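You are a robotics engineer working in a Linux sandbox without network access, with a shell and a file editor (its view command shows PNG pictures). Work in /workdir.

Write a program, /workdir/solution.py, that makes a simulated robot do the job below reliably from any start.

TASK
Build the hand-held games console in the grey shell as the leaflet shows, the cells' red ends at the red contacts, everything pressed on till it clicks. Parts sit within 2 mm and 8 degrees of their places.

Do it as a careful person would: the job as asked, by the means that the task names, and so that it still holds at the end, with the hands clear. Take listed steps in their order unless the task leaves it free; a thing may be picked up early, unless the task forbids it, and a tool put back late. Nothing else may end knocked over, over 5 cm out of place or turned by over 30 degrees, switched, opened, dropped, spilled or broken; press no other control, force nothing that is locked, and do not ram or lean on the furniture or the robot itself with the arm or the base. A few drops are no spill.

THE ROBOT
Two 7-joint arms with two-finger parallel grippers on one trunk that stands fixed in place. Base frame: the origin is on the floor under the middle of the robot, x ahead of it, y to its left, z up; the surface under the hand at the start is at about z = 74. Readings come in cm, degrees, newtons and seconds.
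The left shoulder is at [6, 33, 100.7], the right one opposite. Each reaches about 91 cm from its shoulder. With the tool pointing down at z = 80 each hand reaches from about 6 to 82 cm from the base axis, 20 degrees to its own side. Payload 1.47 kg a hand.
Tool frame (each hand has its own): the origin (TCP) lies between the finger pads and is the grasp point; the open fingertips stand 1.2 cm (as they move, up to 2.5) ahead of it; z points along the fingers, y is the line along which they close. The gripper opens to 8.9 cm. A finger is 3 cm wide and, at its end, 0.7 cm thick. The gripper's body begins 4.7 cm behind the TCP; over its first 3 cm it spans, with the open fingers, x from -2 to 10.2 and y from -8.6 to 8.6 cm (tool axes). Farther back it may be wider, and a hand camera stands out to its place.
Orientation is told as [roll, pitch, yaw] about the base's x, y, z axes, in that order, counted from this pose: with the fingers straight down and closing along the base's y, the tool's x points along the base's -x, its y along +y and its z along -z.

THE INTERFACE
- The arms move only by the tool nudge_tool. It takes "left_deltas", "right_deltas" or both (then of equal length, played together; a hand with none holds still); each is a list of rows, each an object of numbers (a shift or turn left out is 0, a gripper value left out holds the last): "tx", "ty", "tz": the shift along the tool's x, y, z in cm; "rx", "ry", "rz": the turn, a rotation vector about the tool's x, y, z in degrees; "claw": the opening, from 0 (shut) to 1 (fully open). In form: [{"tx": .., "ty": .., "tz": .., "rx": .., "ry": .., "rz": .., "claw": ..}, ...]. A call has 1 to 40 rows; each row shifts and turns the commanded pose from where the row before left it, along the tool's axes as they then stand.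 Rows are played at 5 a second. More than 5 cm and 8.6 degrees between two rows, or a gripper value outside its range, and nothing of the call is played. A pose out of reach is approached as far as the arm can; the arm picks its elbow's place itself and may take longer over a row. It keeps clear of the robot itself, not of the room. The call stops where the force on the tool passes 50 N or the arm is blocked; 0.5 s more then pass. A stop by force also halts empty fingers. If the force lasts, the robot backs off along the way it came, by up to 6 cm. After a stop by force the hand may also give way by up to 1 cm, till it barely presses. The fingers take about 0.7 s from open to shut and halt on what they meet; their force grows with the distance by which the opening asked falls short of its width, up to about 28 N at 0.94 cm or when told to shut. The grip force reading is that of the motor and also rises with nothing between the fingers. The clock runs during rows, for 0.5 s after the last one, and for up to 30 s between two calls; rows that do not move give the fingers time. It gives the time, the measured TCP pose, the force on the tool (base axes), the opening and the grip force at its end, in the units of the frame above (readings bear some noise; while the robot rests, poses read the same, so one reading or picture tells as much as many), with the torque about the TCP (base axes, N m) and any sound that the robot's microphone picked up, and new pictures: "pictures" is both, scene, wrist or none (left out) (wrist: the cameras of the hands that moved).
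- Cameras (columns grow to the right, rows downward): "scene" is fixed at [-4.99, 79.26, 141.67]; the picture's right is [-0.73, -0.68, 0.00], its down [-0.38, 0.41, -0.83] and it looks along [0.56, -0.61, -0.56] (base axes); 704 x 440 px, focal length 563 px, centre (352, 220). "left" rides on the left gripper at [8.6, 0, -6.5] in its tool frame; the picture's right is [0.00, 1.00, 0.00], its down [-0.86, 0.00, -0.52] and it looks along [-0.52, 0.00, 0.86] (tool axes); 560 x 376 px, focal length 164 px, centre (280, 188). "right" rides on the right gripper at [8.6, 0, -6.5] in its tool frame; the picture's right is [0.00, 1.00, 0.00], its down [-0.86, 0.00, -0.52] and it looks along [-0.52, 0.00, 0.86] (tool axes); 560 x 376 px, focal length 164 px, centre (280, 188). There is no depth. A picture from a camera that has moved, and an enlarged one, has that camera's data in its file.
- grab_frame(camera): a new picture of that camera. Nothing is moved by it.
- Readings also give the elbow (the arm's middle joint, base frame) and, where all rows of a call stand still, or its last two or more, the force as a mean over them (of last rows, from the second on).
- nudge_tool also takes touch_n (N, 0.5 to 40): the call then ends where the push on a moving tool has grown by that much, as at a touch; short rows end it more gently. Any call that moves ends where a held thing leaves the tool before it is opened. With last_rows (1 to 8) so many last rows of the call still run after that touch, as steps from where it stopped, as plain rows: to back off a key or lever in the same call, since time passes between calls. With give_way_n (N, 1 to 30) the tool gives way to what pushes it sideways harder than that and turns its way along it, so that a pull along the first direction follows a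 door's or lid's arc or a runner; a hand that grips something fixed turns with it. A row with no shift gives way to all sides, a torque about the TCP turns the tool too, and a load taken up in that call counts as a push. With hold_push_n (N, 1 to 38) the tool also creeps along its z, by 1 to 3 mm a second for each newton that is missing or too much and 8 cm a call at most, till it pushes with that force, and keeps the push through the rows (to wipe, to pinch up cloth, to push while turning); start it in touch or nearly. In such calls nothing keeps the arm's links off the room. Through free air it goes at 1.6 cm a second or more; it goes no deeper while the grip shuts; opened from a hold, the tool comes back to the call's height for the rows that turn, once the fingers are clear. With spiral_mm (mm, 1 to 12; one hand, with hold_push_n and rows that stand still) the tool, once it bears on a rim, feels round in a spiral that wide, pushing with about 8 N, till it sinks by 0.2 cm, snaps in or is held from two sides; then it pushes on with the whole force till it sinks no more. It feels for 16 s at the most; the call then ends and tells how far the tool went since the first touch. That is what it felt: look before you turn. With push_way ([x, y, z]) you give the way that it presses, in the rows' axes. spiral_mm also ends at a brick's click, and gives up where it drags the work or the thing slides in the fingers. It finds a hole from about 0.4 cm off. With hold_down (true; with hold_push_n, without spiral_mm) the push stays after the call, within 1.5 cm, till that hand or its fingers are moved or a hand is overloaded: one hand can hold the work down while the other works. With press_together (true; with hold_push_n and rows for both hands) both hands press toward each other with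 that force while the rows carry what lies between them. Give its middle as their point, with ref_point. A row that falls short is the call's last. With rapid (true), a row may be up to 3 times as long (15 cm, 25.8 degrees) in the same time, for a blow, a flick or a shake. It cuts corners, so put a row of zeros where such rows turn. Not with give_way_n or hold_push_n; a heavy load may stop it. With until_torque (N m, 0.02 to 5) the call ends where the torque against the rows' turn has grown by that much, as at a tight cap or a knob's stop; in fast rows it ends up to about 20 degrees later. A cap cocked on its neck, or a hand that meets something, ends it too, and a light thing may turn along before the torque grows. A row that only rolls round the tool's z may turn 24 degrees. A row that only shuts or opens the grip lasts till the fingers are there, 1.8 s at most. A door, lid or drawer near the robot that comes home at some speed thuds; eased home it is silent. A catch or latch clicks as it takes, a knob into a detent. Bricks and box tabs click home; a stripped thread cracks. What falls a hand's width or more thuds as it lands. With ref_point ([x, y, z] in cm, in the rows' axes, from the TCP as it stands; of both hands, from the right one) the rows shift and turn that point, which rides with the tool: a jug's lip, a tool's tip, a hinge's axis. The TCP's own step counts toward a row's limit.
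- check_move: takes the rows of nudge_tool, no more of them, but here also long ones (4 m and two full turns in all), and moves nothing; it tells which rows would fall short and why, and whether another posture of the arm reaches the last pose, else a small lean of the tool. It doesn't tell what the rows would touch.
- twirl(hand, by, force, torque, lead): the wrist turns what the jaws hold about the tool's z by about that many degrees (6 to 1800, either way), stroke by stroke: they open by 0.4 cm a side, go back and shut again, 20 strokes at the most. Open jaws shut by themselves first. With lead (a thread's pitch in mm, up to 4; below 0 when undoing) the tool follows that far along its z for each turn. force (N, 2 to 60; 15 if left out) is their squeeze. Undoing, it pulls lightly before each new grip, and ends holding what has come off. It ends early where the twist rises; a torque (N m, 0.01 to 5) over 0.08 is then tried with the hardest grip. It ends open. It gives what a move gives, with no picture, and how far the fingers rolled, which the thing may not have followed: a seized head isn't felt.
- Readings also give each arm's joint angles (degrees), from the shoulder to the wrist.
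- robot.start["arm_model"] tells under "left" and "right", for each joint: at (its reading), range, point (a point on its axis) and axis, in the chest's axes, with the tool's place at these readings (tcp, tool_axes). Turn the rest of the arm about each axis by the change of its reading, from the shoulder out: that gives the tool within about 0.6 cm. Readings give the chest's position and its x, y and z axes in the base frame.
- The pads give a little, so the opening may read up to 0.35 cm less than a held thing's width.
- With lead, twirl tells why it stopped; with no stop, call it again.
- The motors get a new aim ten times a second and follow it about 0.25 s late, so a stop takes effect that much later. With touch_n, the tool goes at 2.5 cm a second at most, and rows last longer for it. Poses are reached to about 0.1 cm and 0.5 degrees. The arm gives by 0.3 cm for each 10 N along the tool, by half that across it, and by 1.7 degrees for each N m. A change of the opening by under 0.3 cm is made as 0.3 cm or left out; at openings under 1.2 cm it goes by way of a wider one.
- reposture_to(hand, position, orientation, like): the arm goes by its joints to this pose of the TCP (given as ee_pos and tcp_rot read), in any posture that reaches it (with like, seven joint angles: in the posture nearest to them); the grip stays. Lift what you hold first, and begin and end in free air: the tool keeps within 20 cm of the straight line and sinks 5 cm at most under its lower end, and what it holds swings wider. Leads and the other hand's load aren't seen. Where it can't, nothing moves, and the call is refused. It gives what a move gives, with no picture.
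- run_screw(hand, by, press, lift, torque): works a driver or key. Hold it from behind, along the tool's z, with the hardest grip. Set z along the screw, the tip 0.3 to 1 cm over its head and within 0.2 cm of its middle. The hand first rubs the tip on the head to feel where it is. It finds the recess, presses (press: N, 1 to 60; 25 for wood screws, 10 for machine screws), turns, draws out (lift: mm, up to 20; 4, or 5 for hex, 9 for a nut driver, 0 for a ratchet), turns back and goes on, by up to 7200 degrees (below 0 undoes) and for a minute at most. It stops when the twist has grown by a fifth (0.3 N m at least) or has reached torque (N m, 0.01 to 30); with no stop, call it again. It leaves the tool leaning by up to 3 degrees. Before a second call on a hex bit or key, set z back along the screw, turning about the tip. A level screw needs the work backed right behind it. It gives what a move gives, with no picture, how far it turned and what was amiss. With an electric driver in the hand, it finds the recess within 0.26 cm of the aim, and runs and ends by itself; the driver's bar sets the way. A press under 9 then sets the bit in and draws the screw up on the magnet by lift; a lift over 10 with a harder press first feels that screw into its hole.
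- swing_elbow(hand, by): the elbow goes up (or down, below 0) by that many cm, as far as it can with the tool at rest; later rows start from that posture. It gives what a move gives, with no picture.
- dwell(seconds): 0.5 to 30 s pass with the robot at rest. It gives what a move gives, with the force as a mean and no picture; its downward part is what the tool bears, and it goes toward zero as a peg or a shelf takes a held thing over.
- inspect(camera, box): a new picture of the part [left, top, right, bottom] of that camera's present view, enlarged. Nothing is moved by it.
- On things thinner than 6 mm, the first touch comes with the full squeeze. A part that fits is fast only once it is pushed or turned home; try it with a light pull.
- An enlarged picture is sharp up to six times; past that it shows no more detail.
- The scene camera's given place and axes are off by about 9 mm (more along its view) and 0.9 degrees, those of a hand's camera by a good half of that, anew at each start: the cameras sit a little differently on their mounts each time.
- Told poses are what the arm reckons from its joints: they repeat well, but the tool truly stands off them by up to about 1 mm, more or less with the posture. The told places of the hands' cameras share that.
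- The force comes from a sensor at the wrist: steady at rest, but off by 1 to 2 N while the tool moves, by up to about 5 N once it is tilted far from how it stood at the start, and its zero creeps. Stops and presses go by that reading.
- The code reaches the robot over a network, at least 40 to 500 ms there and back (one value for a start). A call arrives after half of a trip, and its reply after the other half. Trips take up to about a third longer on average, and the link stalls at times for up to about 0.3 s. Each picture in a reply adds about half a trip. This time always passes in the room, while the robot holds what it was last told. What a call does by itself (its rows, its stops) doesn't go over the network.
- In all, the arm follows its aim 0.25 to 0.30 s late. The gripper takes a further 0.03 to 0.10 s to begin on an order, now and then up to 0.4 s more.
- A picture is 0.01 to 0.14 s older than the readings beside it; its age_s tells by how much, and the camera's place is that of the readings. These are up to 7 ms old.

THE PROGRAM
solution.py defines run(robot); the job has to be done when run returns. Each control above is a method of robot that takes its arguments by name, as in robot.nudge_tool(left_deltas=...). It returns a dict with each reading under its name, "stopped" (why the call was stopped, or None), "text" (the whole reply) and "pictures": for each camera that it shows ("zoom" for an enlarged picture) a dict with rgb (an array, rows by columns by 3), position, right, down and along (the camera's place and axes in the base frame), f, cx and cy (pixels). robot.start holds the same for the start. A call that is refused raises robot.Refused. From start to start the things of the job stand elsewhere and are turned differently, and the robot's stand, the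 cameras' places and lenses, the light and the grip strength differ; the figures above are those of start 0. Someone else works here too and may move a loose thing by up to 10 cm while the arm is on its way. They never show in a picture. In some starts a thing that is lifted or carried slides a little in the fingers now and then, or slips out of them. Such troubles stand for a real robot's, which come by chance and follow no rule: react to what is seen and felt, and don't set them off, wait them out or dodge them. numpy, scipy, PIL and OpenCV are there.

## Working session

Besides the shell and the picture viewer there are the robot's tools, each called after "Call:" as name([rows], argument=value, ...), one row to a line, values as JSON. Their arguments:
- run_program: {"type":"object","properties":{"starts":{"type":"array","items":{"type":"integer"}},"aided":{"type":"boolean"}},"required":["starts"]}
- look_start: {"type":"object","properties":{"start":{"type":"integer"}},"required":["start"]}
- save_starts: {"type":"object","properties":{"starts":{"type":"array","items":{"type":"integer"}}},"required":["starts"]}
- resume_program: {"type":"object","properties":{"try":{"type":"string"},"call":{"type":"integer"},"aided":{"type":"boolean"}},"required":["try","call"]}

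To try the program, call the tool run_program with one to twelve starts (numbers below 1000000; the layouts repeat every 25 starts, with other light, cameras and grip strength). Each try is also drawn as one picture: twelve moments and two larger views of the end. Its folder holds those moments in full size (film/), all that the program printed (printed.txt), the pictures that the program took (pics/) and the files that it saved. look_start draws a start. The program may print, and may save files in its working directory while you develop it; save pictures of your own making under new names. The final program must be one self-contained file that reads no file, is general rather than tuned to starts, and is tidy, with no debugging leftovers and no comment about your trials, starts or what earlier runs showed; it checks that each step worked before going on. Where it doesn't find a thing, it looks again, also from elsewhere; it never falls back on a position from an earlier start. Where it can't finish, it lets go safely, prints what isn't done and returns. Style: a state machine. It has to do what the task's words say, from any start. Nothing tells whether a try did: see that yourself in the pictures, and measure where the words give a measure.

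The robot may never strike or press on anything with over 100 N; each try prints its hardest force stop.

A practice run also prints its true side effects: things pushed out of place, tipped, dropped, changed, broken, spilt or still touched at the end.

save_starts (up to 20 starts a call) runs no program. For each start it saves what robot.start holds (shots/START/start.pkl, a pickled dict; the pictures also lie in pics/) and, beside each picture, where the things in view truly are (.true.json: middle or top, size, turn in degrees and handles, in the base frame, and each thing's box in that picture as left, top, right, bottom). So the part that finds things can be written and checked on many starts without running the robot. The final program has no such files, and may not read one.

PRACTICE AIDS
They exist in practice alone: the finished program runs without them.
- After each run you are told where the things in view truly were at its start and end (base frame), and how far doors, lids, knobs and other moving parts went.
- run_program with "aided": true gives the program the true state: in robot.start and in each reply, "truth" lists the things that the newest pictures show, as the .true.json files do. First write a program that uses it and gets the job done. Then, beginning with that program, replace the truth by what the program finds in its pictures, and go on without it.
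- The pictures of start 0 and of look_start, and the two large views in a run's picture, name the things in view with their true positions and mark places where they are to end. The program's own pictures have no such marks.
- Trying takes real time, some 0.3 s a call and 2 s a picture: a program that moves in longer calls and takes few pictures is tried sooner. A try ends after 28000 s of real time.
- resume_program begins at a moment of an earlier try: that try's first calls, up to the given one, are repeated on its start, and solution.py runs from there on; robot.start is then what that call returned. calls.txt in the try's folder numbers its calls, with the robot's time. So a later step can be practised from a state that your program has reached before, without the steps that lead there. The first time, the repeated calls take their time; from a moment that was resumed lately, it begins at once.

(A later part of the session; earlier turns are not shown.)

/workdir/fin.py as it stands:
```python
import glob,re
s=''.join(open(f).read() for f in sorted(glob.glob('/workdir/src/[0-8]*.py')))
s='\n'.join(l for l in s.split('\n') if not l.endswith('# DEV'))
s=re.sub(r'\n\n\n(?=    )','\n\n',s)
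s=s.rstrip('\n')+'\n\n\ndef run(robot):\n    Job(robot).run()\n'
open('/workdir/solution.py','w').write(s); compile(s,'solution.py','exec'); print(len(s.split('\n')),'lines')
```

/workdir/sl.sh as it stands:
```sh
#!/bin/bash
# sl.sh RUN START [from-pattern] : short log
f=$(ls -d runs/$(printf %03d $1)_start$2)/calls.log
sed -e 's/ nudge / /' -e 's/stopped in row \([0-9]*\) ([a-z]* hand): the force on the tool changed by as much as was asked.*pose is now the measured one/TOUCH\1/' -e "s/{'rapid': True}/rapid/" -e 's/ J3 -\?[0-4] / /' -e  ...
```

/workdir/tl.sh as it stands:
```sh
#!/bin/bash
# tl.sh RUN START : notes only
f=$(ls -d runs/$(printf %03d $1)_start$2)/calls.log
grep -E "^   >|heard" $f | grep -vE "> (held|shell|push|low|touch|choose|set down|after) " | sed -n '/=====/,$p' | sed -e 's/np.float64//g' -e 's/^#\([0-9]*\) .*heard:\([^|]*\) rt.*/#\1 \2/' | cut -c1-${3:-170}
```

View /workdir/runs/015_start8/film.png

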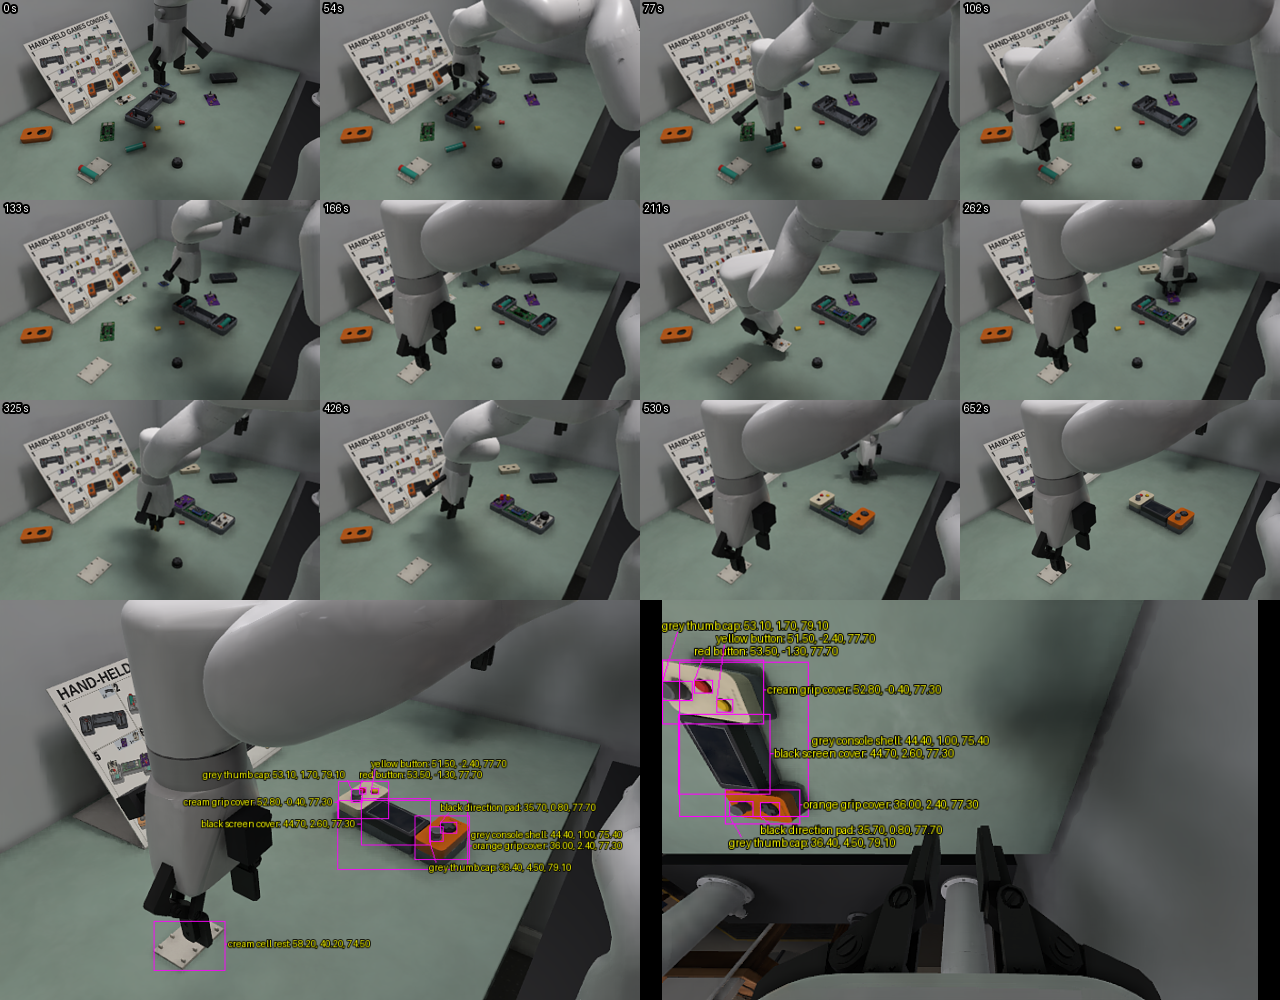

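```bash
cd /workdir; ./tl.sh 14 4 | tail -40
```

```text
   > relocate red [('u', 0.41, 0.32), ('u', 0.59, 0.4), ('l', 0.61, 0.45), ('l', 0.57, 0.39), ('i', 0.57, 0.38)] [1.04 -0.72 0.00 | -0.0 -0.0 -68.4]
   > ===== red button stage left 0.1
   > relocate red [('l', 0.6, 0.43), ('l', 0.56, 0.36), ('u', 0.62, 0.48), ('l', 0.6, 0.44), ('l', 0.57, 0.37), ('i', 0.57, 0.37)] [-0.16 -0.09 -0.00 | 0.0 0.0 -167.1]
   > ===== red button seat left 0.9
   > relocate red [('u', 0.6, 0.41), ('u', 0.6, 0.41), ('l', 0.61, 0.47), ('l', 0.55, 0.36), ('i', 0.58, 0.39)] [0.05 -0.12 0.00 | -0.0 0.0 -20.5]
   > ===== red button stage left 0.6
   > relocate red [('l', 0.32, 0.3), ('l', 0.31, 0.29), ('u', 0.6, 0.43), ('l', 0.59, 0.44), ('l', 0.57, 0.39), ('i', 0.57, 0.37)] [-0.59 0.70 -0.00 | -0.0 -0.0 88.7]
   > ===== red button stage left 0.1
   > relocate red [('l', 0.37, 0.31), ('l', 0.29, 0.31), ('u', 0.66, 0.43), ('l', 0.64, 0.38), ('i', 0.58, 0.31)] [-1.51 0.06 -0.00 | 0.0 -0.0 124.8]
   > ===== red button seat left 1.0
   > relocate red [('u', 0.41, 0.33), ('u', 0.6, 0.42), ('l', 0.6, 0.44), ('l', 0.59, 0.44), ('i', 0.58, 0.41)] [1.05 -0.67 0.00 | -0.0 -0.0 -67.9]
   > ===== red button stage left 0.1
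   > relocate red [('l', 0.6, 0.42), ('l', 0.56, 0.36), ('u', 0.62, 0.46), ('l', 0.6, 0.45), ('l', 0.57, 0.39), ('i', 0.57, 0.37)] [-0.14 -0.08 -0.00 | 0.0 0.0 -167.3]
   > ===== red button seat left 0.9
   > relocate red [('u', 0.61, 0.44), ('u', 0.6, 0.41), ('l', 0.59, 0.43), ('l', 0.55, 0.35), ('i', 0.58, 0.4)] [-0.09 -0.15 -0.00 | 0.0 -0.0 0.0]
   > GRASP FAILED 2.72 [-0.07 0.03 -1.62 | -0.3 -0.1 -0.4]
   > ===== red button seat left 1.0
   > relocate red [('u', 0.61, 0.43), ('u', 0.6, 0.44), ('l', 0.6, 0.47), ('l', 0.55, 0.35), ('i', 0.57, 0.36)] [0.11 0.18 -0.00 | -0.0 0.0 -3.3]
   > ===== red button stage left 0.6
   > relocate red [('l', 0.44, 0.32), ('l', 0.35, 0.3), ('u', 0.59, 0.4), ('l', 0.6, 0.45), ('l', 0.57, 0.42), ('i', 0.56, 0.36)] [-0.63 0.70 0.00 | 0.0 -0.0 94.8]
   > ===== red button stage left 0.1
   > relocate red [('l', 0.52, 0.42), ('l', 0.41, 0.41), ('u', 0.66, 0.45), ('l', 0.62, 0.41), ('l', 0.59, 0.39), ('i', 0.62, 0.4)] [-1.51 0.12 0.00 | 0.0 0.0 101.1]
   > ===== red button seat left 1.0
   > relocate red [('u', 0.28, 0.32), ('u', 0.6, 0.43), ('l', 0.6, 0.44), ('l', 0.58, 0.42), ('i', 0.57, 0.4)] [0.89 -0.80 0.00 | 0.0 0.0 -82.8]
   > ===== red button stage left 0.1
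   > relocate red [('l', 0.61, 0.45), ('l', 0.47, 0.36), ('u', 0.62, 0.47), ('l', 0.61, 0.46), ('l', 0.58, 0.42), ('i', 0.56, 0.36)] [-0.21 -0.07 -0.00 | 0.0 0.0 -176.1]
   > ===== red button seat left 1.0
   > relocate red [('u', 0.57, 0.35), ('u', 0.6, 0.42), ('l', 0.59, 0.41), ('l', 0.57, 0.39), ('i', 0.56, 0.36)] [-0.37 -0.37 -0.00 | 0.0 0.0 -176.1]
   > GRASP FAILED 2.72 [-0.04 0.00 -1.63 | 0.0 0.3 -0.2]
   > ===== red button seat left 1.0
   > relocate red [('u', 0.55, 0.34), ('u', 0.61, 0.43), ('l', 0.62, 0.49), ('l', 0.59, 0.45), ('i', 0.57, 0.39)] [0.45 0.50 -0.00 | -0.0 0.0 5.2]
   > ===== red button stage left 0.1
   > relocate red [('l', 0.6, 0.43), ('l', 0.6, 0.45), ('u', 0.61, 0.45), ('l', 0.59, 0.43), ('l', 0.59, 0.45), ('i', 0.57, 0.39)] [-0.12 -0.02 -0.00 | -0.0 0.0 178.8]
   > ===== red button seat left 1.0
   > relocate red [('u', 0.63, 0.48), ('u', 0.61, 0.44), ('l', 0.6, 0.45), ('l', 0.57, 0.4), ('i', 0.57, 0.37)] [-0.08 -0.17 -0.00 | 0.0 -0.0 -0.0]
   > GRASP FAILED 2.72 [0.07 0.02 -1.62 | -0.1 -0.1 0.1]
   > ===== red button seat left 1.0
   > relocate red [('u', 0.61, 0.44), ('u', 0.61, 0.44), ('l', 0.6, 0.44), ('l', 0.59, 0.44), ('i', 0.55, 0.34)] [-0.22 0.22 0.00 | -0.0 0.0 -0.0]
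   > GRASP FAILED 2.72 [-0.11 0.04 -1.64 | -0.2 -0.3 -0.1]
   > ===== red button seat left 1.1
```

```bash
cd /workdir; ls runs/015_start2; head -5 runs/015_start2/calls.txt | cut -c1-200; ./tl.sh 14 4 | grep -n "" | sed -n '1,50p'
```

```text
calls.txt
film
film.png
pics
printed.txt
solution.py
1 3.3 s reposture_to
2 7.5 s reposture_to
3 7.7 s inspect
4 8.1 s inspect
5 8.3 s inspect
1:   > ===== shell left
2:   > relocate shell [('u', 0.84, 0.66), ('u', 0.65, 0.49), ('u', 0.84, 0.66)] [-0.03 0.00 0.00 | -0.0 0.0 0.0]
3:   > ===== left cell seat left 0.3
4:   > relocate cell [('l', 0.75, 0.76), ('l', 0.37, 0.68), ('l', 0.75, 0.76)] [-0.13 -0.05 -0.00 | -0.0 0.0 -0.0]
5:#58  snap
6:   > ===== right cell seat left 0.5
7:   > relocate cell [('l', 0.77, 0.81), ('l', 0.38, 0.74), ('l', 0.77, 0.82)] [-0.00 0.12 -0.00 | 0.0 0.0 0.1]
8:#80  snap
9:   > ===== main board seat left 0.3
10:   > relocate main [('u', 0.84, 0.82), ('u', 0.57, 0.73), ('u', 0.84, 0.82)] [0.04 0.04 -0.00 | 0.0 -0.0 0.2]
11:   > ===== computer module seat right 0.7
12:   > relocate module [('u', 0.84, 0.87), ('u', 0.79, 0.7), ('u', 0.84, 0.87), ('u', 0.79, 0.7)] [-0.00 0.06 0.00 | -0.0 0.0 -0.4]
13:#122  snap
14:   > ===== white key board stage left 1.9
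15:   > relocate white [('u', 0.81, 0.76), ('u', 0.56, 0.41), ('u', 0.81, 0.76)] [-0.01 0.08 0.00 | -0.0 0.0 0.5]
16:   > ===== white key board seat left 2.1
17:   > relocate white [('u', 0.85, 0.72), ('u', 0.48, 0.4), ('u', 0.85, 0.72)] [-0.03 0.02 0.00 | -0.0 -0.0 0.1]
18:   > TORTURE DROP white key board any [-12.09 -1.11 4.93 | -0.2 -0.1 -17.6]
19:   > DROPPED white
20:   > search level white False upright [30.48 -0.90 74.00 | -0.0 -0.0 15.6]
21:   > search white False upright [30.48 -0.90 74.00 | -0.0 -0.0 15.6]
22:   > TRUTH white key board [30.5, -0.9, 75.3] 15.0 0 [74.0, 76.7]
23:   > ===== white key board stage right 0.8
24:   > relocate white [('u', 0.78, 0.67), ('u', 0.47, 0.32), ('u', 0.78, 0.67)] [-0.01 -0.08 -0.00 | -0.0 0.0 -0.5]
25:   > ===== white key board seat right 0.6
26:   > relocate white [('u', 0.9, 0.86), ('u', 0.49, 0.44), ('u', 0.9, 0.86)] [-0.08 -0.00 0.00 | -0.0 -0.0 -0.1]
27:   > ===== purple key board seat right 1.2
28:   > relocate purple [('u', 0.81, 0.81), ('u', 0.36, 0.37), ('u', 0.81, 0.81)] [-0.07 0.03 -0.00 | 0.0 -0.0 -0.1]
29:   > TORTURE DROP purple key board seat [8.49 -0.12 3.71 | -0.0 0.1 0.1]
30:   > DROPPED purple
31:   > search level purple True upright [51.40 7.90 74.00 | 0.0 0.0 19.4]
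32:   > perched purple ((0.56), 0.72) [51.40 7.90 76.40 | 0.0 0.0 19.4]
33:   > search purple False upright [51.42 7.82 76.85 | -0.1 -6.8 19.7]
34:   > TRUTH purple key board [51.3, 7.9, 78.1] 20.0 9 [76.2, 80.0]
35:   > ===== purple key board stage left 0.3
36:   > relocate perched purple 0.67
37:   > ===== purple key board seat left 0.6
38:   > relocate purple [('u', 0.8, 0.78), ('u', 0.39, 0.49), ('u', 0.8, 0.78)] [-0.02 0.02 -0.00 | -0.0 0.0 0.1]
39:   > ===== yellow button stage right 0.1
40:   > relocate yellow [('l', 0.95, 0.79), ('l', 0.63, 0.27), ('u', 0.77, 0.35), ('l', 0.95, 0.79)] [-0.08 -0.01 -0.00 | -0.0 0.0 1.3]
41:   > ===== yellow button stage right 0.0
42:   > relocate yellow [('l', 0.6, 0.26), ('l', 0.51, 0.24), ('u', 0.79, 0.42), ('l', 0.95, 0.77), ('l', 0.78, 0.46)] [0.12 -0.54 -0.00 | 0.0 -0.0 5.4]
43:   > ===== yellow button seat right 0.6
44:   > relocate yellow [('u', 0.79, 0.44), ('u', 0.96, 0.78), ('l', 0.76, 0.4), ('l', 0.7, 0.31)] [-0.38 0.10 -0.00 | -0.0 -0.0 79.6]
45:   > TORTURE DROP yellow button seat [7.63 -2.07 5.87 | -0.1 0.0 -89.9]
46:   > DROPPED yellow
47:   > search level yellow True upright [51.74 5.93 74.00 | 0.0 0.0 -69.5]
48:   > perched yellow ((0.47), 0.69) [51.74 5.93 76.85 | 0.0 0.0 -69.5]
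49:   > search yellow False inverted [51.28 6.37 76.30 | 12.4 13.6 -1.3]
50:   > TRUTH yellow button [51.7, 5.9, 77.8] 149.0 0 [76.9, 78.8]
```

```bash
cd /workdir; for s in 4 7 10 11; do echo == $s; ./tl.sh 14 $s 140| grep -E "TORTURE|search |perched [a-z]+ [(N]|TRUTH|GRASP|MISHAP|ROOM|UNSEAT|BACK" | grep -v "search level" | awk '!a[$0]++' | sed -e 's/^   > //' | head -48; done
```

```text
== 4
TORTURE DROP white key board any [-12.09 -1.11 4.93 | -0.2 -0.1 -17.6]
search white False upright [30.48 -0.90 74.00 | -0.0 -0.0 15.6]
TRUTH white key board [30.5, -0.9, 75.3] 15.0 0 [74.0, 76.7]
TORTURE DROP purple key board seat [8.49 -0.12 3.71 | -0.0 0.1 0.1]
perched purple ((0.56), 0.72) [51.40 7.90 76.40 | 0.0 0.0 19.4]
search purple False upright [51.42 7.82 76.85 | -0.1 -6.8 19.7]
TRUTH purple key board [51.3, 7.9, 78.1] 20.0 9 [76.2, 80.0]
TORTURE DROP yellow button seat [7.63 -2.07 5.87 | -0.1 0.0 -89.9]
perched yellow ((0.47), 0.69) [51.74 5.93 76.85 | 0.0 0.0 -69.5]
search yellow False inverted [51.28 6.37 76.30 | 12.4 13.6 -1.3]
TRUTH yellow button [51.7, 5.9, 77.8] 149.0 0 [76.9, 78.8]
perched yellow ((0.48), 0.67) [51.61 5.96 78.62 | -1.7 -164.2 -18.4]
search yellow False inverted [51.81 6.01 75.83 | 4.6 -3.6 -0.1]
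MAKE ROOM
perched yellow ((0.48), 0.67) [51.69 5.86 78.72 | 0.2 176.3 7.1]
search yellow False upright [44.18 11.66 77.00 | -0.7 -2.1 0.9]
TRUTH yellow button [44.1, 11.6, 77.8] -142.0 0 [76.9, 78.8]
TORTURE DROP red button seat [9.33 -0.66 5.86 | 0.1 0.1 135.2]
perched red ((0.54), 0.75) [42.88 13.40 76.85 | -0.0 -0.0 -134.7]
search red False inverted [42.86 13.45 76.02 | -1.9 -3.5 0.2]
TRUTH red button [42.7, 13.5, 77.8] 38.0 0 [76.9, 78.8]
perched red ((0.53), 0.74) [42.69 13.55 78.73 | -0.2 177.0 -4.2]
search red False upright [42.71 13.46 76.94 | 0.5 0.6 0.0]
GRASP FAILED 2.8 [0.03 0.01 -1.59 | -0.5 -0.0 0.4]
GRASP FAILED 2.72 [-0.07 0.03 -1.62 | -0.3 -0.1 -0.4]
GRASP FAILED 2.72 [-0.04 0.00 -1.63 | 0.0 0.3 -0.2]
GRASP FAILED 2.72 [0.07 0.02 -1.62 | -0.1 -0.1 0.1]
GRASP FAILED 2.72 [-0.11 0.04 -1.64 | -0.2 -0.3 -0.1]
== 7
BACK OFF
TORTURE DROP white key board seat [-8.45 0.12 5.27 | -0.1 -0.1 0.1]
perched white ((0.64), 0.76) [50.91 2.29 76.40 | 0.0 0.0 168.6]
search white False upright [50.99 2.37 76.42 | -2.1 -0.8 168.9]
TRUTH white key board [51.0, 2.4, 77.6] 169.0 0 [76.3, 79.0]
TORTURE DROP purple key board any [3.40 -3.14 5.80 | -0.0 -0.0 33.2]
perched purple ((0.55), 0.69) [39.93 9.72 76.40 | -0.0 -0.0 -158.4]
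search purple False upright [40.27 10.50 74.00 | -0.0 -0.0 -137.2]
TRUTH purple key board [40.3, 10.6, 75.3] -137.0 0 [74.0, 76.7]
TORTURE DROP yellow button any [-0.16 2.64 5.85 | 0.2 0.1 -26.3]
perched yellow ((0.49), 0.66) [44.92 2.78 76.85 | 0.0 0.0 142.4]
search yellow False upright [42.49 1.44 78.05 | 0.4 3.5 0.6]
TRUTH yellow button [42.5, 1.5, 78.8] -57.0 0 [77.9, 79.8]
TORTURE DROP red button seat [9.37 -0.72 4.41 | 0.1 -0.0 0.0]
perched red ((0.5), 0.69) [33.80 6.73 76.85 | 0.0 0.0 168.7]
search red False inverted [33.82 6.62 75.65 | 1.4 -1.7 0.1]
TRUTH red button [33.8, 6.7, 77.8] -18.0 0 [76.9, 78.8]
MAKE ROOM
perched red None [33.77 6.57 78.73 | -0.1 178.3 2.2]
search red True inverted [33.82 6.62 75.65 | 1.4 -1.7 0.1]
TRUTH red button [45.0, 13.3, 77.8] -86.0 0 [76.9, 78.8]
perched red ((0.56), 0.79) [43.58 15.83 77.70 | -82.3 68.9 72.8]
search red False upright [44.98 13.26 76.93 | -0.7 1.0 0.3]
TORTURE DROP direction pad any [12.36 -1.20 5.92 | 0.0 0.3 -73.7]
search pad False lying [42.06 23.74 74.00 | 0.0 -0.0 27.0]
TRUTH black direction pad [42.0, 23.8, 75.5] -71.0 105 [73.1, 77.8]
TORTURE DROP orange grip cover seat [-8.57 -0.08 5.99 | 0.1 -0.1 0.0]
perched orange ((0.69), 0.82) [47.60 -4.63 76.40 | 0.0 0.0 99.4]
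search orange False upright [47.51 -4.51 76.35 | 2.0 -0.7 99.7]
TRUTH orange grip cover [47.5, -4.5, 77.4] 100.0 0 [76.4, 78.3]
TORTURE DROP cream grip cover any [1.42 -2.88 5.83 | 0.2 0.1 15.8]
perched cream ((0.66), 0.79) [47.79 7.12 76.40 | 0.0 0.0 115.9]
search cream False upright [47.88 5.47 76.15 | 25.2 20.4 126.7]
TRUTH cream grip cover [48.3, 5.6, 77.0] 127.0 26 [73.8, 80.2]
TRUTH cream cell rest [53.8, 42.0, 74.5] -90.0 0 [74.0, 75.0]
search screen False upright [70.32 -9.09 74.00 | 0.0 -0.0 87.4]
TRUTH black screen cover [70.4, -9.1, 75.0] -92.0 0 [74.0, 75.9]
TORTURE DROP screen cover seat [-0.04 1.70 6.76 | -0.1 -0.1 -0.2]
search screen False upright [16.97 10.78 74.00 | 0.0 0.0 89.8]
TRUTH black screen cover [44.5, 3.5, 77.4] -80.0 0 [76.4, 78.3]
perched screen None [16.97 10.78 76.40 | 0.0 0.0 89.8]
search screen True upright [16.97 10.78 74.00 | 0.0 0.0 89.8]
MISHAP row 11 steps farther than a row can; nothing moved
perched screen None [16.68 19.88 76.40 | 0.0 -0.0 89.5]
search screen True upright [16.68 19.88 74.00 | 0.0 -0.0 89.5]
perched screen None [17.04 58.29 76.40 | 0.0 -0.0 90.9]
search screen True upright [17.04 58.29 74.00 | 0.0 -0.0 90.9]
TRUTH black screen cover [40.3, 3.8, 77.4] -80.0 0 [76.4, 78.3]
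== 10
search main False upright [73.77 30.06 74.00 | -0.0 -0.0 -71.3]
TRUTH green main board [73.6, 30.0, 74.4] -71.0 0 [74.0, 74.9]
UNSEATED
perched main ((0.56), 0.73) [42.78 12.54 76.40 | 0.0 -0.0 -170.0]
search main False upright [42.47 12.28 76.61 | -1.0 1.3 -170.1]
TRUTH green main board [42.4, 12.3, 76.7] -170.0 0 [76.3, 77.2]
GRASP FAILED 0.0 [0.11 0.08 -0.20 | -0.1 0.2 0.1]
perched main ((0.53), 0.68) [42.63 12.08 76.40 | 0.3 1.3 -166.6]
search main False upright [43.07 9.91 76.61 | -1.0 -2.9 -172.9]
TRUTH green main board [42.9, 10.0, 76.7] -173.0 0 [76.3, 77.2]
GRASP FAILED 0.0 [-0.02 0.01 -0.15 | 0.5 0.5 -0.0]
GRASP FAILED 0.0 [0.09 0.05 -0.27 | 0.3 0.3 0.1]
perched main ((0.56), 0.73) [43.02 10.34 76.40 | -1.2 1.5 -173.2]
search main False upright [43.09 11.11 76.61 | -0.7 2.4 -172.8]
TRUTH green main board [43.0, 11.1, 76.7] -173.0 0 [76.3, 77.2]
TORTURE DROP white key board any [-4.61 1.55 4.92 | 0.0 0.2 -24.8]
perched white ((0.6), 0.7) [46.73 14.24 76.40 | 0.0 0.0 161.4]
search white False upright [47.94 11.92 77.06 | 11.8 -0.7 162.2]
TRUTH white key board [48.0, 11.9, 78.2] 162.0 8 [76.5, 80.0]
TORTURE DROP purple key board seat [8.62 0.05 3.77 | -0.0 0.0 0.2]
perched purple ((0.48), 0.65) [34.19 11.85 76.40 | -0.0 -0.0 -172.8]
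search purple False upright [34.44 11.86 76.71 | -0.9 0.1 -173.4]
TRUTH purple key board [34.3, 11.9, 77.6] -173.0 0 [76.3, 79.0]
TORTURE DROP yellow button seat [7.76 -2.33 4.33 | 0.0 0.0 119.9]
search yellow False lying [32.18 19.53 74.00 | -0.0 -0.0 -79.4]
TRUTH yellow button [32.0, 19.6, 74.7] -168.0 97 [73.7, 75.8]
TORTURE DROP red button any [5.37 3.09 5.84 | -0.1 -0.2 113.1]
perched red ((0.54), 0.72) [35.58 10.04 76.85 | 0.0 0.0 -60.8]
search red False upright [37.98 9.25 76.93 | 1.9 4.2 -0.0]
TRUTH red button [37.9, 9.3, 77.6] 127.0 0 [76.6, 78.5]
TORTURE DROP direction pad any [-1.88 -2.39 5.85 | -0.3 0.2 153.6]
search pad False lying [42.17 18.46 74.00 | -0.0 0.0 22.3]
TRUTH black direction pad [42.1, 18.5, 75.5] -59.0 105 [73.1, 77.8]
search orange False upright [73.91 48.63 74.00 | 0.0 0.0 -117.4]
TRUTH orange grip cover [73.8, 48.6, 75.0] -118.0 0 [74.0, 75.9]
TORTURE DROP orange grip cover seat [-8.52 0.20 5.98 | 0.1 -0.3 0.0]
perched orange ((0.65), 0.78) [51.65 13.63 76.40 | -0.0 -0.0 -173.2]
search orange False upright [51.56 13.78 76.35 | -2.4 -1.1 -173.8]
TRUTH orange grip cover [51.5, 13.8, 77.4] -174.0 0 [76.4, 78.3]
search cream False upright [73.45 -27.79 74.00 | -0.0 0.0 27.7]
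TRUTH cream grip cover [73.4, -27.6, 75.0] 28.0 0 [74.0, 75.9]
TRUTH cream cell rest [58.4, 40.9, 74.5] -127.0 0 [74.0, 75.0]
TORTURE DROP cream grip cover seat [8.35 -0.18 7.47 | 0.2 -0.2 -0.1]
perched cream ((0.56), 0.82) [34.88 12.14 76.40 | -0.0 -0.0 -173.7]
search cream False upright [34.64 11.78 77.08 | -1.5 5.5 -166.7]
TRUTH cream grip cover [34.6, 11.8, 77.9] -167.0 5 [76.6, 79.2]
search screen False upright [71.77 20.65 74.00 | -0.0 0.0 71.1]
TRUTH black screen cover [71.7, 20.7, 75.0] -109.0 0 [74.0, 75.9]
== 11
search shell False upright [62.40 11.25 74.00 | -0.0 -0.0 -133.0]
TRUTH grey console shell [62.2, 11.3, 75.4] -133.0 0 [74.0, 76.8]
BACK OFF
TORTURE DROP white key board seat [-8.47 0.19 3.79 | -0.0 0.3 0.2]
perched white ((0.62), 0.73) [51.96 17.01 76.40 | 0.0 0.0 -50.4]
search white False upright [52.02 17.12 76.91 | -0.8 3.3 -50.7]
TRUTH white key board [52.0, 17.1, 78.1] -51.0 2 [76.6, 79.6]
TORTURE DROP purple key board any [9.19 -2.22 5.83 | -0.0 -0.1 -29.5]
perched purple ((0.58), 0.75) [61.94 1.93 76.40 | 0.0 0.0 -79.9]
search purple False upright [61.46 1.72 76.70 | 0.9 3.6 -80.3]
TRUTH purple key board [61.5, 1.5, 78.0] -81.0 2 [76.6, 79.5]
TORTURE DROP yellow button seat [7.57 -2.12 4.40 | 0.1 -0.0 -90.0]
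perched yellow ((0.5), 0.71) [60.58 3.07 76.85 | -0.0 -0.0 -140.2]
search yellow False inverted [60.80 2.94 76.09 | 5.3 -3.0 -0.6]
TRUTH yellow button [60.7, 2.9, 77.8] 29.0 0 [76.9, 78.8]
perched yellow ((0.51), 0.72) [60.51 3.01 78.72 | 1.1 176.4 6.6]
search yellow False inverted [60.63 3.08 75.87 | -3.0 -1.1 0.2]
MAKE ROOM
perched yellow ((0.52), 0.7) [60.59 3.17 78.73 | -0.4 178.8 -4.7]
search yellow False inverted [49.10 -3.55 76.67 | 0.6 -4.9 -0.1]
TRUTH yellow button [48.9, -3.5, 77.8] -11.0 0 [76.9, 78.8]
perched yellow ((0.48), 0.7) [48.91 -3.30 78.72 | 0.3 175.2 -0.6]
search yellow False upright [48.80 -3.38 76.97 | 2.0 2.4 0.2]
TORTURE DROP red button any [11.09 -3.26 5.90 | 0.1 0.1 -164.7]
perched red ((0.71), 0.76) [45.22 -7.09 76.85 | 0.0 0.0 105.2]
search red False upright [47.32 -8.02 74.00 | 0.0 0.0 -0.1]
TRUTH red button [47.4, -8.1, 74.9] -68.0 0 [74.0, 75.9]
TORTURE DROP direction pad seat [-8.38 -1.68 5.87 | -0.0 0.3 90.2]
perched pad ((0.57), 0.69) [49.16 12.76 76.85 | 0.0 0.0 0.6]
search pad False lying [45.22 13.13 74.00 | 0.0 0.0 -1.5]
TRUTH black direction pad [45.2, 13.2, 75.5] 163.0 103 [73.6, 77.3]
search pad False lying [45.14 13.09 74.00 | 0.0 0.0 -1.5]
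TRUTH black direction pad [45.2, 13.0, 75.5] 148.0 105 [73.4, 77.5]
TORTURE DROP orange grip cover seat [-8.51 -0.02 7.47 | -0.0 -0.1 0.2]
perched orange ((0.63), 0.75) [54.65 1.49 76.40 | -0.0 -0.0 -169.2]
search orange False upright [54.64 1.28 76.46 | -2.1 -1.1 -169.8]
TRUTH orange grip cover [54.6, 1.4, 77.4] -170.0 0 [76.4, 78.3]
TORTURE DROP cream grip cover any [5.52 -1.99 5.84 | -0.2 -0.3 18.3]
perched cream ((0.64), 0.77) [41.09 0.52 76.40 | -0.0 -0.0 -152.5]
search cream False upright [39.62 1.84 76.85 | -23.2 -39.3 -143.9]
TRUTH cream grip cover [39.8, 2.2, 77.4] -155.0 34 [73.7, 81.1]
TRUTH cream cell rest [53.8, 42.0, 74.5] -90.0 0 [74.0, 75.0]
TORTURE DROP screen cover any [-3.64 0.25 5.83 | -0.0 0.0 24.5]
perched screen ((0.58), 0.76) [50.52 0.97 76.40 | -0.0 -0.0 -146.1]
search screen False upright [50.08 0.64 78.27 | 1.2 -4.4 35.1]
TRUTH black screen cover [50.1, 0.5, 79.2] 35.0 4 [77.9, 80.6]
TORTURE DROP left thumb cap any [-0.86 2.70 5.82 | -0.0 -0.3 -156.8]
perched cap ((0.35), 0.69) [47.79 -2.56 78.35 | 0.0 0.0 32.3]
```

```bash
cd /workdir; ./sl.sh 14 10 | awk '/===== main board/{f=1} /===== computer/{f=0} f' | cut -c1-175 | sed -n '14,110p'
```

```text
   > search main False upright [73.77 30.06 74.00 | -0.0 -0.0 -71.3]
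   > TRUTH green main board [73.6 30.0 74.4] -71.0 0 [74.0 74.9]
   > choose at 94
   > ===== main board seat left 0.3
#95 t156.6 repos  l n0 [73.73 30.3 82.06] [0.0 -0.1 -71.3] F[0.0 -0.1 -0.1] g8.88/0 J7 111 
#96 t157.6  l n2 [73.7 30.17 80.71] [0.0 -0.1 -71.3] F[0.2 0.1 -0.2] g5.00/0 J7 111 
   > relocate main [(u 0.79 0.76) (u 0.58 0.65) (u 0.79 0.76)] [-0.06 -0.13 -0.00 | 0.0 0.0 0.0]
#98 t159.4  l n3 [73.61 30.25 79.25] [0.0 -0.1 -71.3] F[0.1 0.2 -0.1] g5.00/0 J7 111 
#99 t161.2 touch_n: 6 l n6 [73.48 30.25 76.65] [0.0 -0.1 -71.3] F[0.2 0.0 -0.1] g5.00/0 J7 111 
#100 t162.5  l n1 [73.5 30.24 76.7] [0.0 0.4 -71.3] F[0.1 0.0 0.1] g3.44/28 J7 111 
#101 t163.7  l n3 [73.57 30.28 78.16] [0.1 0.4 -71.3] F[0.2 0.2 -0.5] g3.44/28 J7 111 
#102 t165.0  l n3 [73.51 30.29 80.55] [0.0 0.4 -71.3] F[0.3 -0.1 -0.6] g3.44/28 J7 111 
#103 t167.2 repos  l n0 [42.48 12.28 82.02] [-0.2 0.0 -169.5] F[0.1 0.0 -0.6] g3.44/28 J7 40 
   > held main 0.73 306 [-0.10 0.00 0.00 | -0.0 0.2 -0.4]
   > shell 0.62 467 [-0.06 -0.02 0.00 | -0.0 0.0 -0.1]
#105 t169.2  l n5 [42.71 12.22 80.47] [0.3 0.2 -170.1] F[0.0 0.1 -0.2] g3.44/28 J7 40 
   > held main 0.74 306 [0.00 0.00 0.00 | -0.0 0.3 0.0]
   > shell 0.56 408 [0.03 -0.02 0.00 | -0.0 0.0 -0.0]
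#107 t170.7  l n3 [42.57 12.28 79.69] [0.3 0.2 -170.1] F[0.2 0.0 -0.3] g3.44/28 J7 40 
#108 t172.2 touch_n: 3 l n5 [42.68 12.27 79.02] [-0.2 0.2 -170.1] F[0.3 -0.1 0.0] g3.44/28 J7 40 stopped in row 5 (left hand): the force on the tool changed by as much as was 
   > touch [-0.03 0.03 0.01 | -0.2 0.3 0.0]
#109 t173.8 hold_push_n: 6 l n5 [42.73 12.22 79.0] [0.0 0.2 -170.0] F[-0.1 0.1 5.2] g3.44/28 J7 40 
   > push 6 [-0.07 0.10 -0.01 | 0.0 0.3 0.1]
#110 t175.5 hold_push_n: 14 l n5 [42.74 12.21 79.0] [-0.1 0.2 -170.0] F[-3.8 2.2 14.4] g3.44/28 J7 40 
   > push 14 [-0.08 0.11 -0.01 | -0.1 0.3 0.1]
#111 t177.2 hold_push_n: 2 l n5 [42.68 12.25 79.02] [0.0 0.0 -170.1] F[0.1 -0.1 2.3] g3.44/28 J7 40 
   > push 2 [-0.02 0.06 0.02 | 0.0 0.1 0.0]
#112 t178.2  l n1 [42.67 12.26 79.0] [0.1 0.0 -170.1] F[0.1 -0.3 1.8] g4.00/0 J7 40 
#113 t179.8  l n5 [42.65 12.27 82.45] [0.0 0.0 -170.1] F[0.3 0.1 -0.3] g4.04/0 J7 40 
   > shell 0.51 704 [-0.48 -0.21 0.00 | -0.0 -0.0 -0.2]
   > after 0.57 468 [0.17 0.17 0.00 | -0.0 -0.0 -0.5]
   > UNSEATED
   > choose at 114
#115 t182.3 repos  l n0 [34.32 11.58 88.99] [-0.2 10.0 151.0] F[0.2 -0.2 -0.4] g4.04/0 J7 11 
#116 t184.4  l n1 [34.21 11.59 88.95] [-0.2 9.9 151.0] F[0.3 -0.1 -0.4] g8.88/0 J7 11 
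#118 t185.8 repos  l n0 [39.14 20.35 88.97] [0.1 9.9 150.9] F[0.2 -0.1 -0.5] g8.88/0 J7 -11 
   > search level main True upright [42.78 12.54 76.30 | 0.0 -0.0 -170.0]
   > perched main (np.float64(0.56) 0.73) [42.78 12.54 76.40 | 0.0 -0.0 -170.0]
   > search main False upright [42.47 12.28 76.61 | -1.0 1.3 -170.1]
   > TRUTH green main board [42.4 12.3 76.7] -170.0 0 [76.3 77.2]
   > choose at 119
   > ===== main board stage left 0.3
#120 t197.2 repos  l n0 [42.77 12.24 83.25] [-1.0 -0.5 -169.9] F[0.2 -0.1 0.0] g8.88/0 J7 40 
#121 t198.6  l n1 [42.74 12.25 83.3] [-0.9 -0.5 -169.9] F[0.2 0.0 -0.1] g4.96/0 J7 40 
   > relocate perched main 0.74
#123 t200.0  l n3 [42.93 12.51 81.84] [0.7 -0.9 -170.0] F[0.2 0.0 -0.1] g4.96/0 J7 38 
#124 t201.9 touch_n: 6 l n6 [42.99 12.37 79.29] [0.8 -0.9 -170.0] F[0.2 0.1 -0.2] g4.96/0 J7 38 
#125 t202.9  l n1 [43.07 12.37 79.46] [0.8 -0.6 -169.9] F[0.2 1.7 4.2] g0.00/22 J7 38 
   > GRASP FAILED 0.0 [0.11 0.08 -0.20 | -0.1 0.2 0.1]
#126 t204.6  l n1 [43.07 12.4 79.43] [0.8 -0.5 -169.8] F[0.1 0.3 -0.3] g4.92/0 J7 38 
#127 t206.1  l n4 [43.0 12.33 82.31] [0.9 -1.0 -169.8] F[0.1 0.1 -0.3] g4.92/0 J7 38 
   > choose at 127
   > ===== main board stage left 0.7
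#128 t207.7  l n1 [42.96 12.36 82.68] [0.8 -1.1 -169.8] F[0.1 0.1 -0.4] g4.92/0 J7 38 
#129 t210.3 repos  l n0 [41.98 11.14 83.04] [-0.7 -0.7 -79.6] F[0.2 0.0 -0.2] g4.92/0 J7 130 
#130 t211.6  l n1 [41.98 11.14 83.03] [-0.7 -0.7 -79.7] F[0.1 0.2 -0.2] g7.12/0 J7 130 
   > relocate perched main 0.26
   > choose at 131
#132 t214.9 repos  l n0 [34.03 11.26 88.95] [0.3 10.0 150.3] F[0.2 0.0 -0.4] g7.12/0 J7 10 
#133 t216.0  l n1 [34.05 11.25 88.97] [0.3 10.0 150.4] F[0.2 0.0 -0.4] g8.88/0 J7 10 
#135 t217.4 repos  l n0 [39.03 19.92 88.98] [0.0 10.0 150.2] F[0.1 -0.1 -0.4] g8.88/0 J7 -11 
   > search level main True upright [42.63 12.08 76.59 | 0.3 1.3 -166.6]
   > perched main (np.float64(0.53) 0.68) [42.63 12.08 76.40 | 0.3 1.3 -166.6]
   > search main False upright [43.07 9.91 76.61 | -1.0 -2.9 -172.9]
   > TRUTH green main board [42.9 10.0 76.7] -173.0 0 [76.3 77.2]
   > choose at 136
   > ===== main board stage left 0.2
#137 t228.3 repos  l n0 [43.32 10.13 83.32] [2.0 -1.0 -173.0] F[0.3 0.0 -0.4] g8.88/0 J7 36 
#138 t229.6  l n1 [43.3 10.13 83.31] [2.0 -1.0 -173.0] F[0.3 0.3 -0.3] g4.88/0 J7 36 
   > relocate perched main 0.73
#140 t231.0  l n3 [43.57 10.17 81.83] [1.3 -1.1 -172.5] F[0.1 0.3 -0.4] g4.88/0 J7 37 
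#141 t232.8 touch_n: 6 l n6 [43.49 10.09 79.34] [1.1 -0.7 -172.5] F[0.4 -0.2 -0.6] g4.88/0 J7 37 
#142 t234.1  l n1 [43.53 10.08 79.44] [0.7 -0.5 -172.5] F[-0.5 0.8 3.8] g0.00/23 J7 38 
   > GRASP FAILED 0.0 [-0.02 0.01 -0.15 | 0.5 0.5 -0.0]
#143 t235.7  l n1 [43.52 10.11 79.46] [0.7 -0.6 -172.6] F[0.0 -0.1 -0.3] g4.96/0 J7 38 
#144 t237.2  l n4 [43.54 10.14 82.36] [1.0 -0.8 -172.6] F[0.2 -0.2 -0.5] g4.96/0 J7 37 
   > choose at 144
   > ===== main board stage right 0.5
#145 t238.5  l n1 [43.51 10.13 83.16] [1.0 -0.8 -172.6] F[0.2 0.0 -0.4] g4.96/0 J7 37 
#146 t241.3 repos  l n0 [42.04 47.92 96.99] [0.2 0.1 -179.9] F[0.5 0.0 -0.4] g4.96/0 J7 -22 
#147 t243.1 repos  r n0 [43.55 10.25 83.28] [1.2 -1.3 -172.5] F[-0.1 -0.8 -0.1] g8.88/0 J3 -11 J7 37 
#148 t244.3  r n1 [43.57 10.16 83.28] [1.1 -1.3 -172.5] F[-0.2 -0.8 0.2] g4.88/0 J3 -11 J7 37 
   > relocate perched main 0.72
#150 t245.8  r n3 [43.54 10.16 81.81] [0.0 -0.8 -171.8] F[0.0 -0.5 0.0] g4.88/0 J3 -10 J7 36 
#151 t247.6 touch_n: 6 r n6 [43.59 10.11 79.27] [-0.5 -0.9 -171.8] F[-0.3 -0.4 0.3] g4.88/0 J3 -10 J7 35 
#152 t248.7  r n1 [43.67 10.12 79.51] [-0.6 -0.7 -171.9] F[-0.6 -1.4 4.1] g0.00/22 J3 -10 J7 35 
   > GRASP FAILED 0.0 [0.09 0.05 -0.27 | 0.3 0.3 0.1]
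#153 t250.3  r n1 [43.62 10.16 79.46] [-0.5 -0.8 -171.8] F[-0.5 -0.7 0.2] g5.00/0 J3 -10 J7 35 
#154 t251.8  r n4 [43.59 10.14 82.29] [-0.6 -0.8 -171.8] F[-0.2 -0.7 0.0] g5.00/0 J3 -10 J7 35 
   > choose at 154
   > ===== main board stage left 0.6
#155 t253.0  r n1 [43.62 10.14 83.12] [-0.5 -0.8 -171.8] F[-0.6 -0.7 -0.2] g5.00/0 J3 -10 J7 36 
#156 t254.9 repos  r n0 [43.95 -31.99 96.96] [-0.2 0.2 -179.9] F[-0.2 -0.4 0.0] g5.00/0 J3 -12 J7 5 
#157 t258.9 repos  l n0 [43.65 10.22 83.23] [0.4 1.0 8.2] F[0.3 0.2 -0.1] g4.96/0 J7 -141 
   > relocate perched main 0.41
   > choose at 158
#159 t262.9 repos  l n0 [34.44 9.72 89.0] [-0.2 9.8 148.5] F[0.4 0.0 -0.3] g4.96/0 J7 10 
```

```bash
cd /workdir; ./sl.sh 14 4 | awk '/search red False inverted/{f=1} /GRASP FAILED/{if(f)exit} f' | cut -c1-175 | head -50
```

```text
   > search red False inverted [42.86 13.45 76.02 | -1.9 -3.5 0.2]
   > TRUTH red button [42.7 13.5 77.8] 38.0 0 [76.9 78.8]
   > choose at 403
   > ===== red button stage right 4.6
#404 t599.1 repos  l n0 [41.98 48.06 97.02] [0.3 0.2 179.9] F[1.3 0.2 0.8] g8.88/0 J7 -23 
#405 t601.1 repos  r n0 [42.07 14.09 83.74] [1.0 -39.0 -45.4] F[0.3 -0.6 0.4] g8.84/0 J3 -10 J7 -56 
#406 t601.9  r n1 [42.1 14.03 83.46] [1.9 -38.6 -45.9] F[0.4 -0.6 0.7] g2.32/0 J3 -10 J7 -55 
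   > relocate perched red 0.42
   > choose at 407
#408 t602.8  r n1 [42.12 14.02 83.78] [1.9 -38.5 -45.9] F[0.3 -0.7 0.3] g2.32/0 J3 -10 J7 -55 
#409 t604.7 repos  r n0 [42.39 4.85 88.94] [-0.2 10.0 -128.6] F[-0.5 -0.2 0.2] g2.32/0 J3 -12 J7 -9 
#410 t605.9  r n1 [42.37 4.88 88.96] [-0.2 10.0 -128.6] F[-0.4 -0.2 0.2] g8.88/0 J3 -12 J7 -9 
#412 t607.8 repos  r n0 [34.57 11.02 89.04] [-0.2 10.0 -128.6] F[-0.4 -0.3 0.0] g8.88/0 J3 -8 J7 5 
   > search level red True inverted [42.79 13.46 76.02 | -2.7 -3.0 0.1]
   > perched red (np.float64(0.53) 0.74) [42.69 13.55 78.73 | -0.2 177.0 -4.2]
   > search red False upright [42.71 13.46 76.94 | 0.5 0.6 0.0]
   > TRUTH red button [42.7 13.5 77.8] 38.0 0 [76.9 78.8]
   > choose at 413
   > ===== red button stage left 0.9
#414 t615.4 repos  r n0 [44.06 -31.87 97.02] [-0.1 -0.1 -179.8] F[-0.4 -0.3 -0.1] g8.88/0 J3 -12 J7 5 
#415 t618.0 repos  l n0 [43.47 12.76 84.18] [0.0 -0.7 135.2] F[1.1 -0.2 1.2] g8.88/0 J3 11 J7 -16 
#416 t620.0  l n1 [43.43 12.73 84.19] [0.0 -0.7 135.1] F[0.7 -0.2 0.9] g2.76/0 J3 11 J7 -15 
   > relocate perched red 0.67
#418 t621.3  l n3 [43.35 12.71 82.88] [-0.5 -0.7 135.1] F[1.0 -0.4 0.9] g2.76/0 J3 11 J7 -14 
#419 t623.1 touch_n: 6 l n6 [43.51 12.78 80.24] [-0.5 -0.7 135.1] F[1.4 -0.1 0.6] g2.76/0 J3 10 J7 -13 
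#420 t624.3  l n1 [43.53 12.78 80.39] [-0.5 -0.7 134.6] F[1.4 -0.3 2.4] g1.36/28 J3 11 J7 -14 
#421 t625.5  l n3 [43.59 12.67 81.82] [-0.5 -0.7 134.6] F[0.8 -0.2 0.5] g1.36/28 J3 11 J7 -14 
#422 t626.3  l n1 [43.54 12.71 82.85] [-0.5 -0.7 134.6] F[1.1 -0.3 0.3] g1.36/28 J3 11 J7 -15 
#423 t629.3 repos  l n0 [49.39 27.39 82.81] [0.4 0.1 44.8] F[1.1 -0.1 0.4] g1.36/28 J7 -128 
#424 t630.3  l n2 [49.31 27.35 80.84] [-0.1 0.2 44.3] F[0.6 -0.1 0.9] g1.32/28 J7 -129 
#425 t632.1 touch_n: 4 l n6 [49.42 27.29 78.22] [-0.1 -0.3 44.8] F[1.0 0.0 1.5] g1.32/28 J7 -127 
#426 t633.3 touch_n: 3 l n7 [49.37 27.36 78.09] [-0.1 -0.3 44.7] F[1.1 0.3 1.9] g1.32/28 J7 -128 stopped in row 3 (left hand): the force on the tool changed by as much as was 
   > set down at 0.7441094573621712
#427 t634.3  l n1 [49.39 27.36 78.1] [0.4 0.1 44.8] F[1.2 -0.1 0.7] g2.84/0 J7 -127 
#428 t635.7  l n4 [49.37 27.38 81.12] [0.4 0.1 44.8] F[1.2 -0.1 0.5] g2.84/0 J7 -128 
   > choose at 428
   > ===== red button seat left 1.0
#429 t636.9  l n2 [49.34 27.39 83.25] [0.3 0.0 44.8] F[1.4 -0.1 0.7] g2.84/0 J7 -128 
#430 t639.5 repos  l n0 [50.03 27.97 83.31] [-0.1 0.0 135.3] F[1.2 -0.3 0.7] g2.84/0 J3 -5 J7 -39 
#431 t640.7  l n3 [50.06 27.99 81.21] [-0.1 -0.1 135.1] F[1.0 -0.2 0.7] g2.84/0 J7 -38 
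   > relocate red [(u 0.52 0.41) (u 0.62 0.45) (l 0.61 0.45) (l 0.56 0.38) (i 0.54 0.32)] [-0.53 -0.22 -0.00 | -0.0 -0.0 89.9]
#433 t642.3  l n3 [49.76 28.61 79.85] [-0.1 0.0 135.2] F[0.8 -0.1 0.6] g2.84/0 J7 -39 
#434 t643.8 touch_n: 6 l n6 [49.82 28.51 78.83] [0.5 0.0 134.7] F[1.8 0.2 0.6] g2.80/0 J7 -40 stopped in row 5 (left hand): the force on the tool changed by as much as was ask
```

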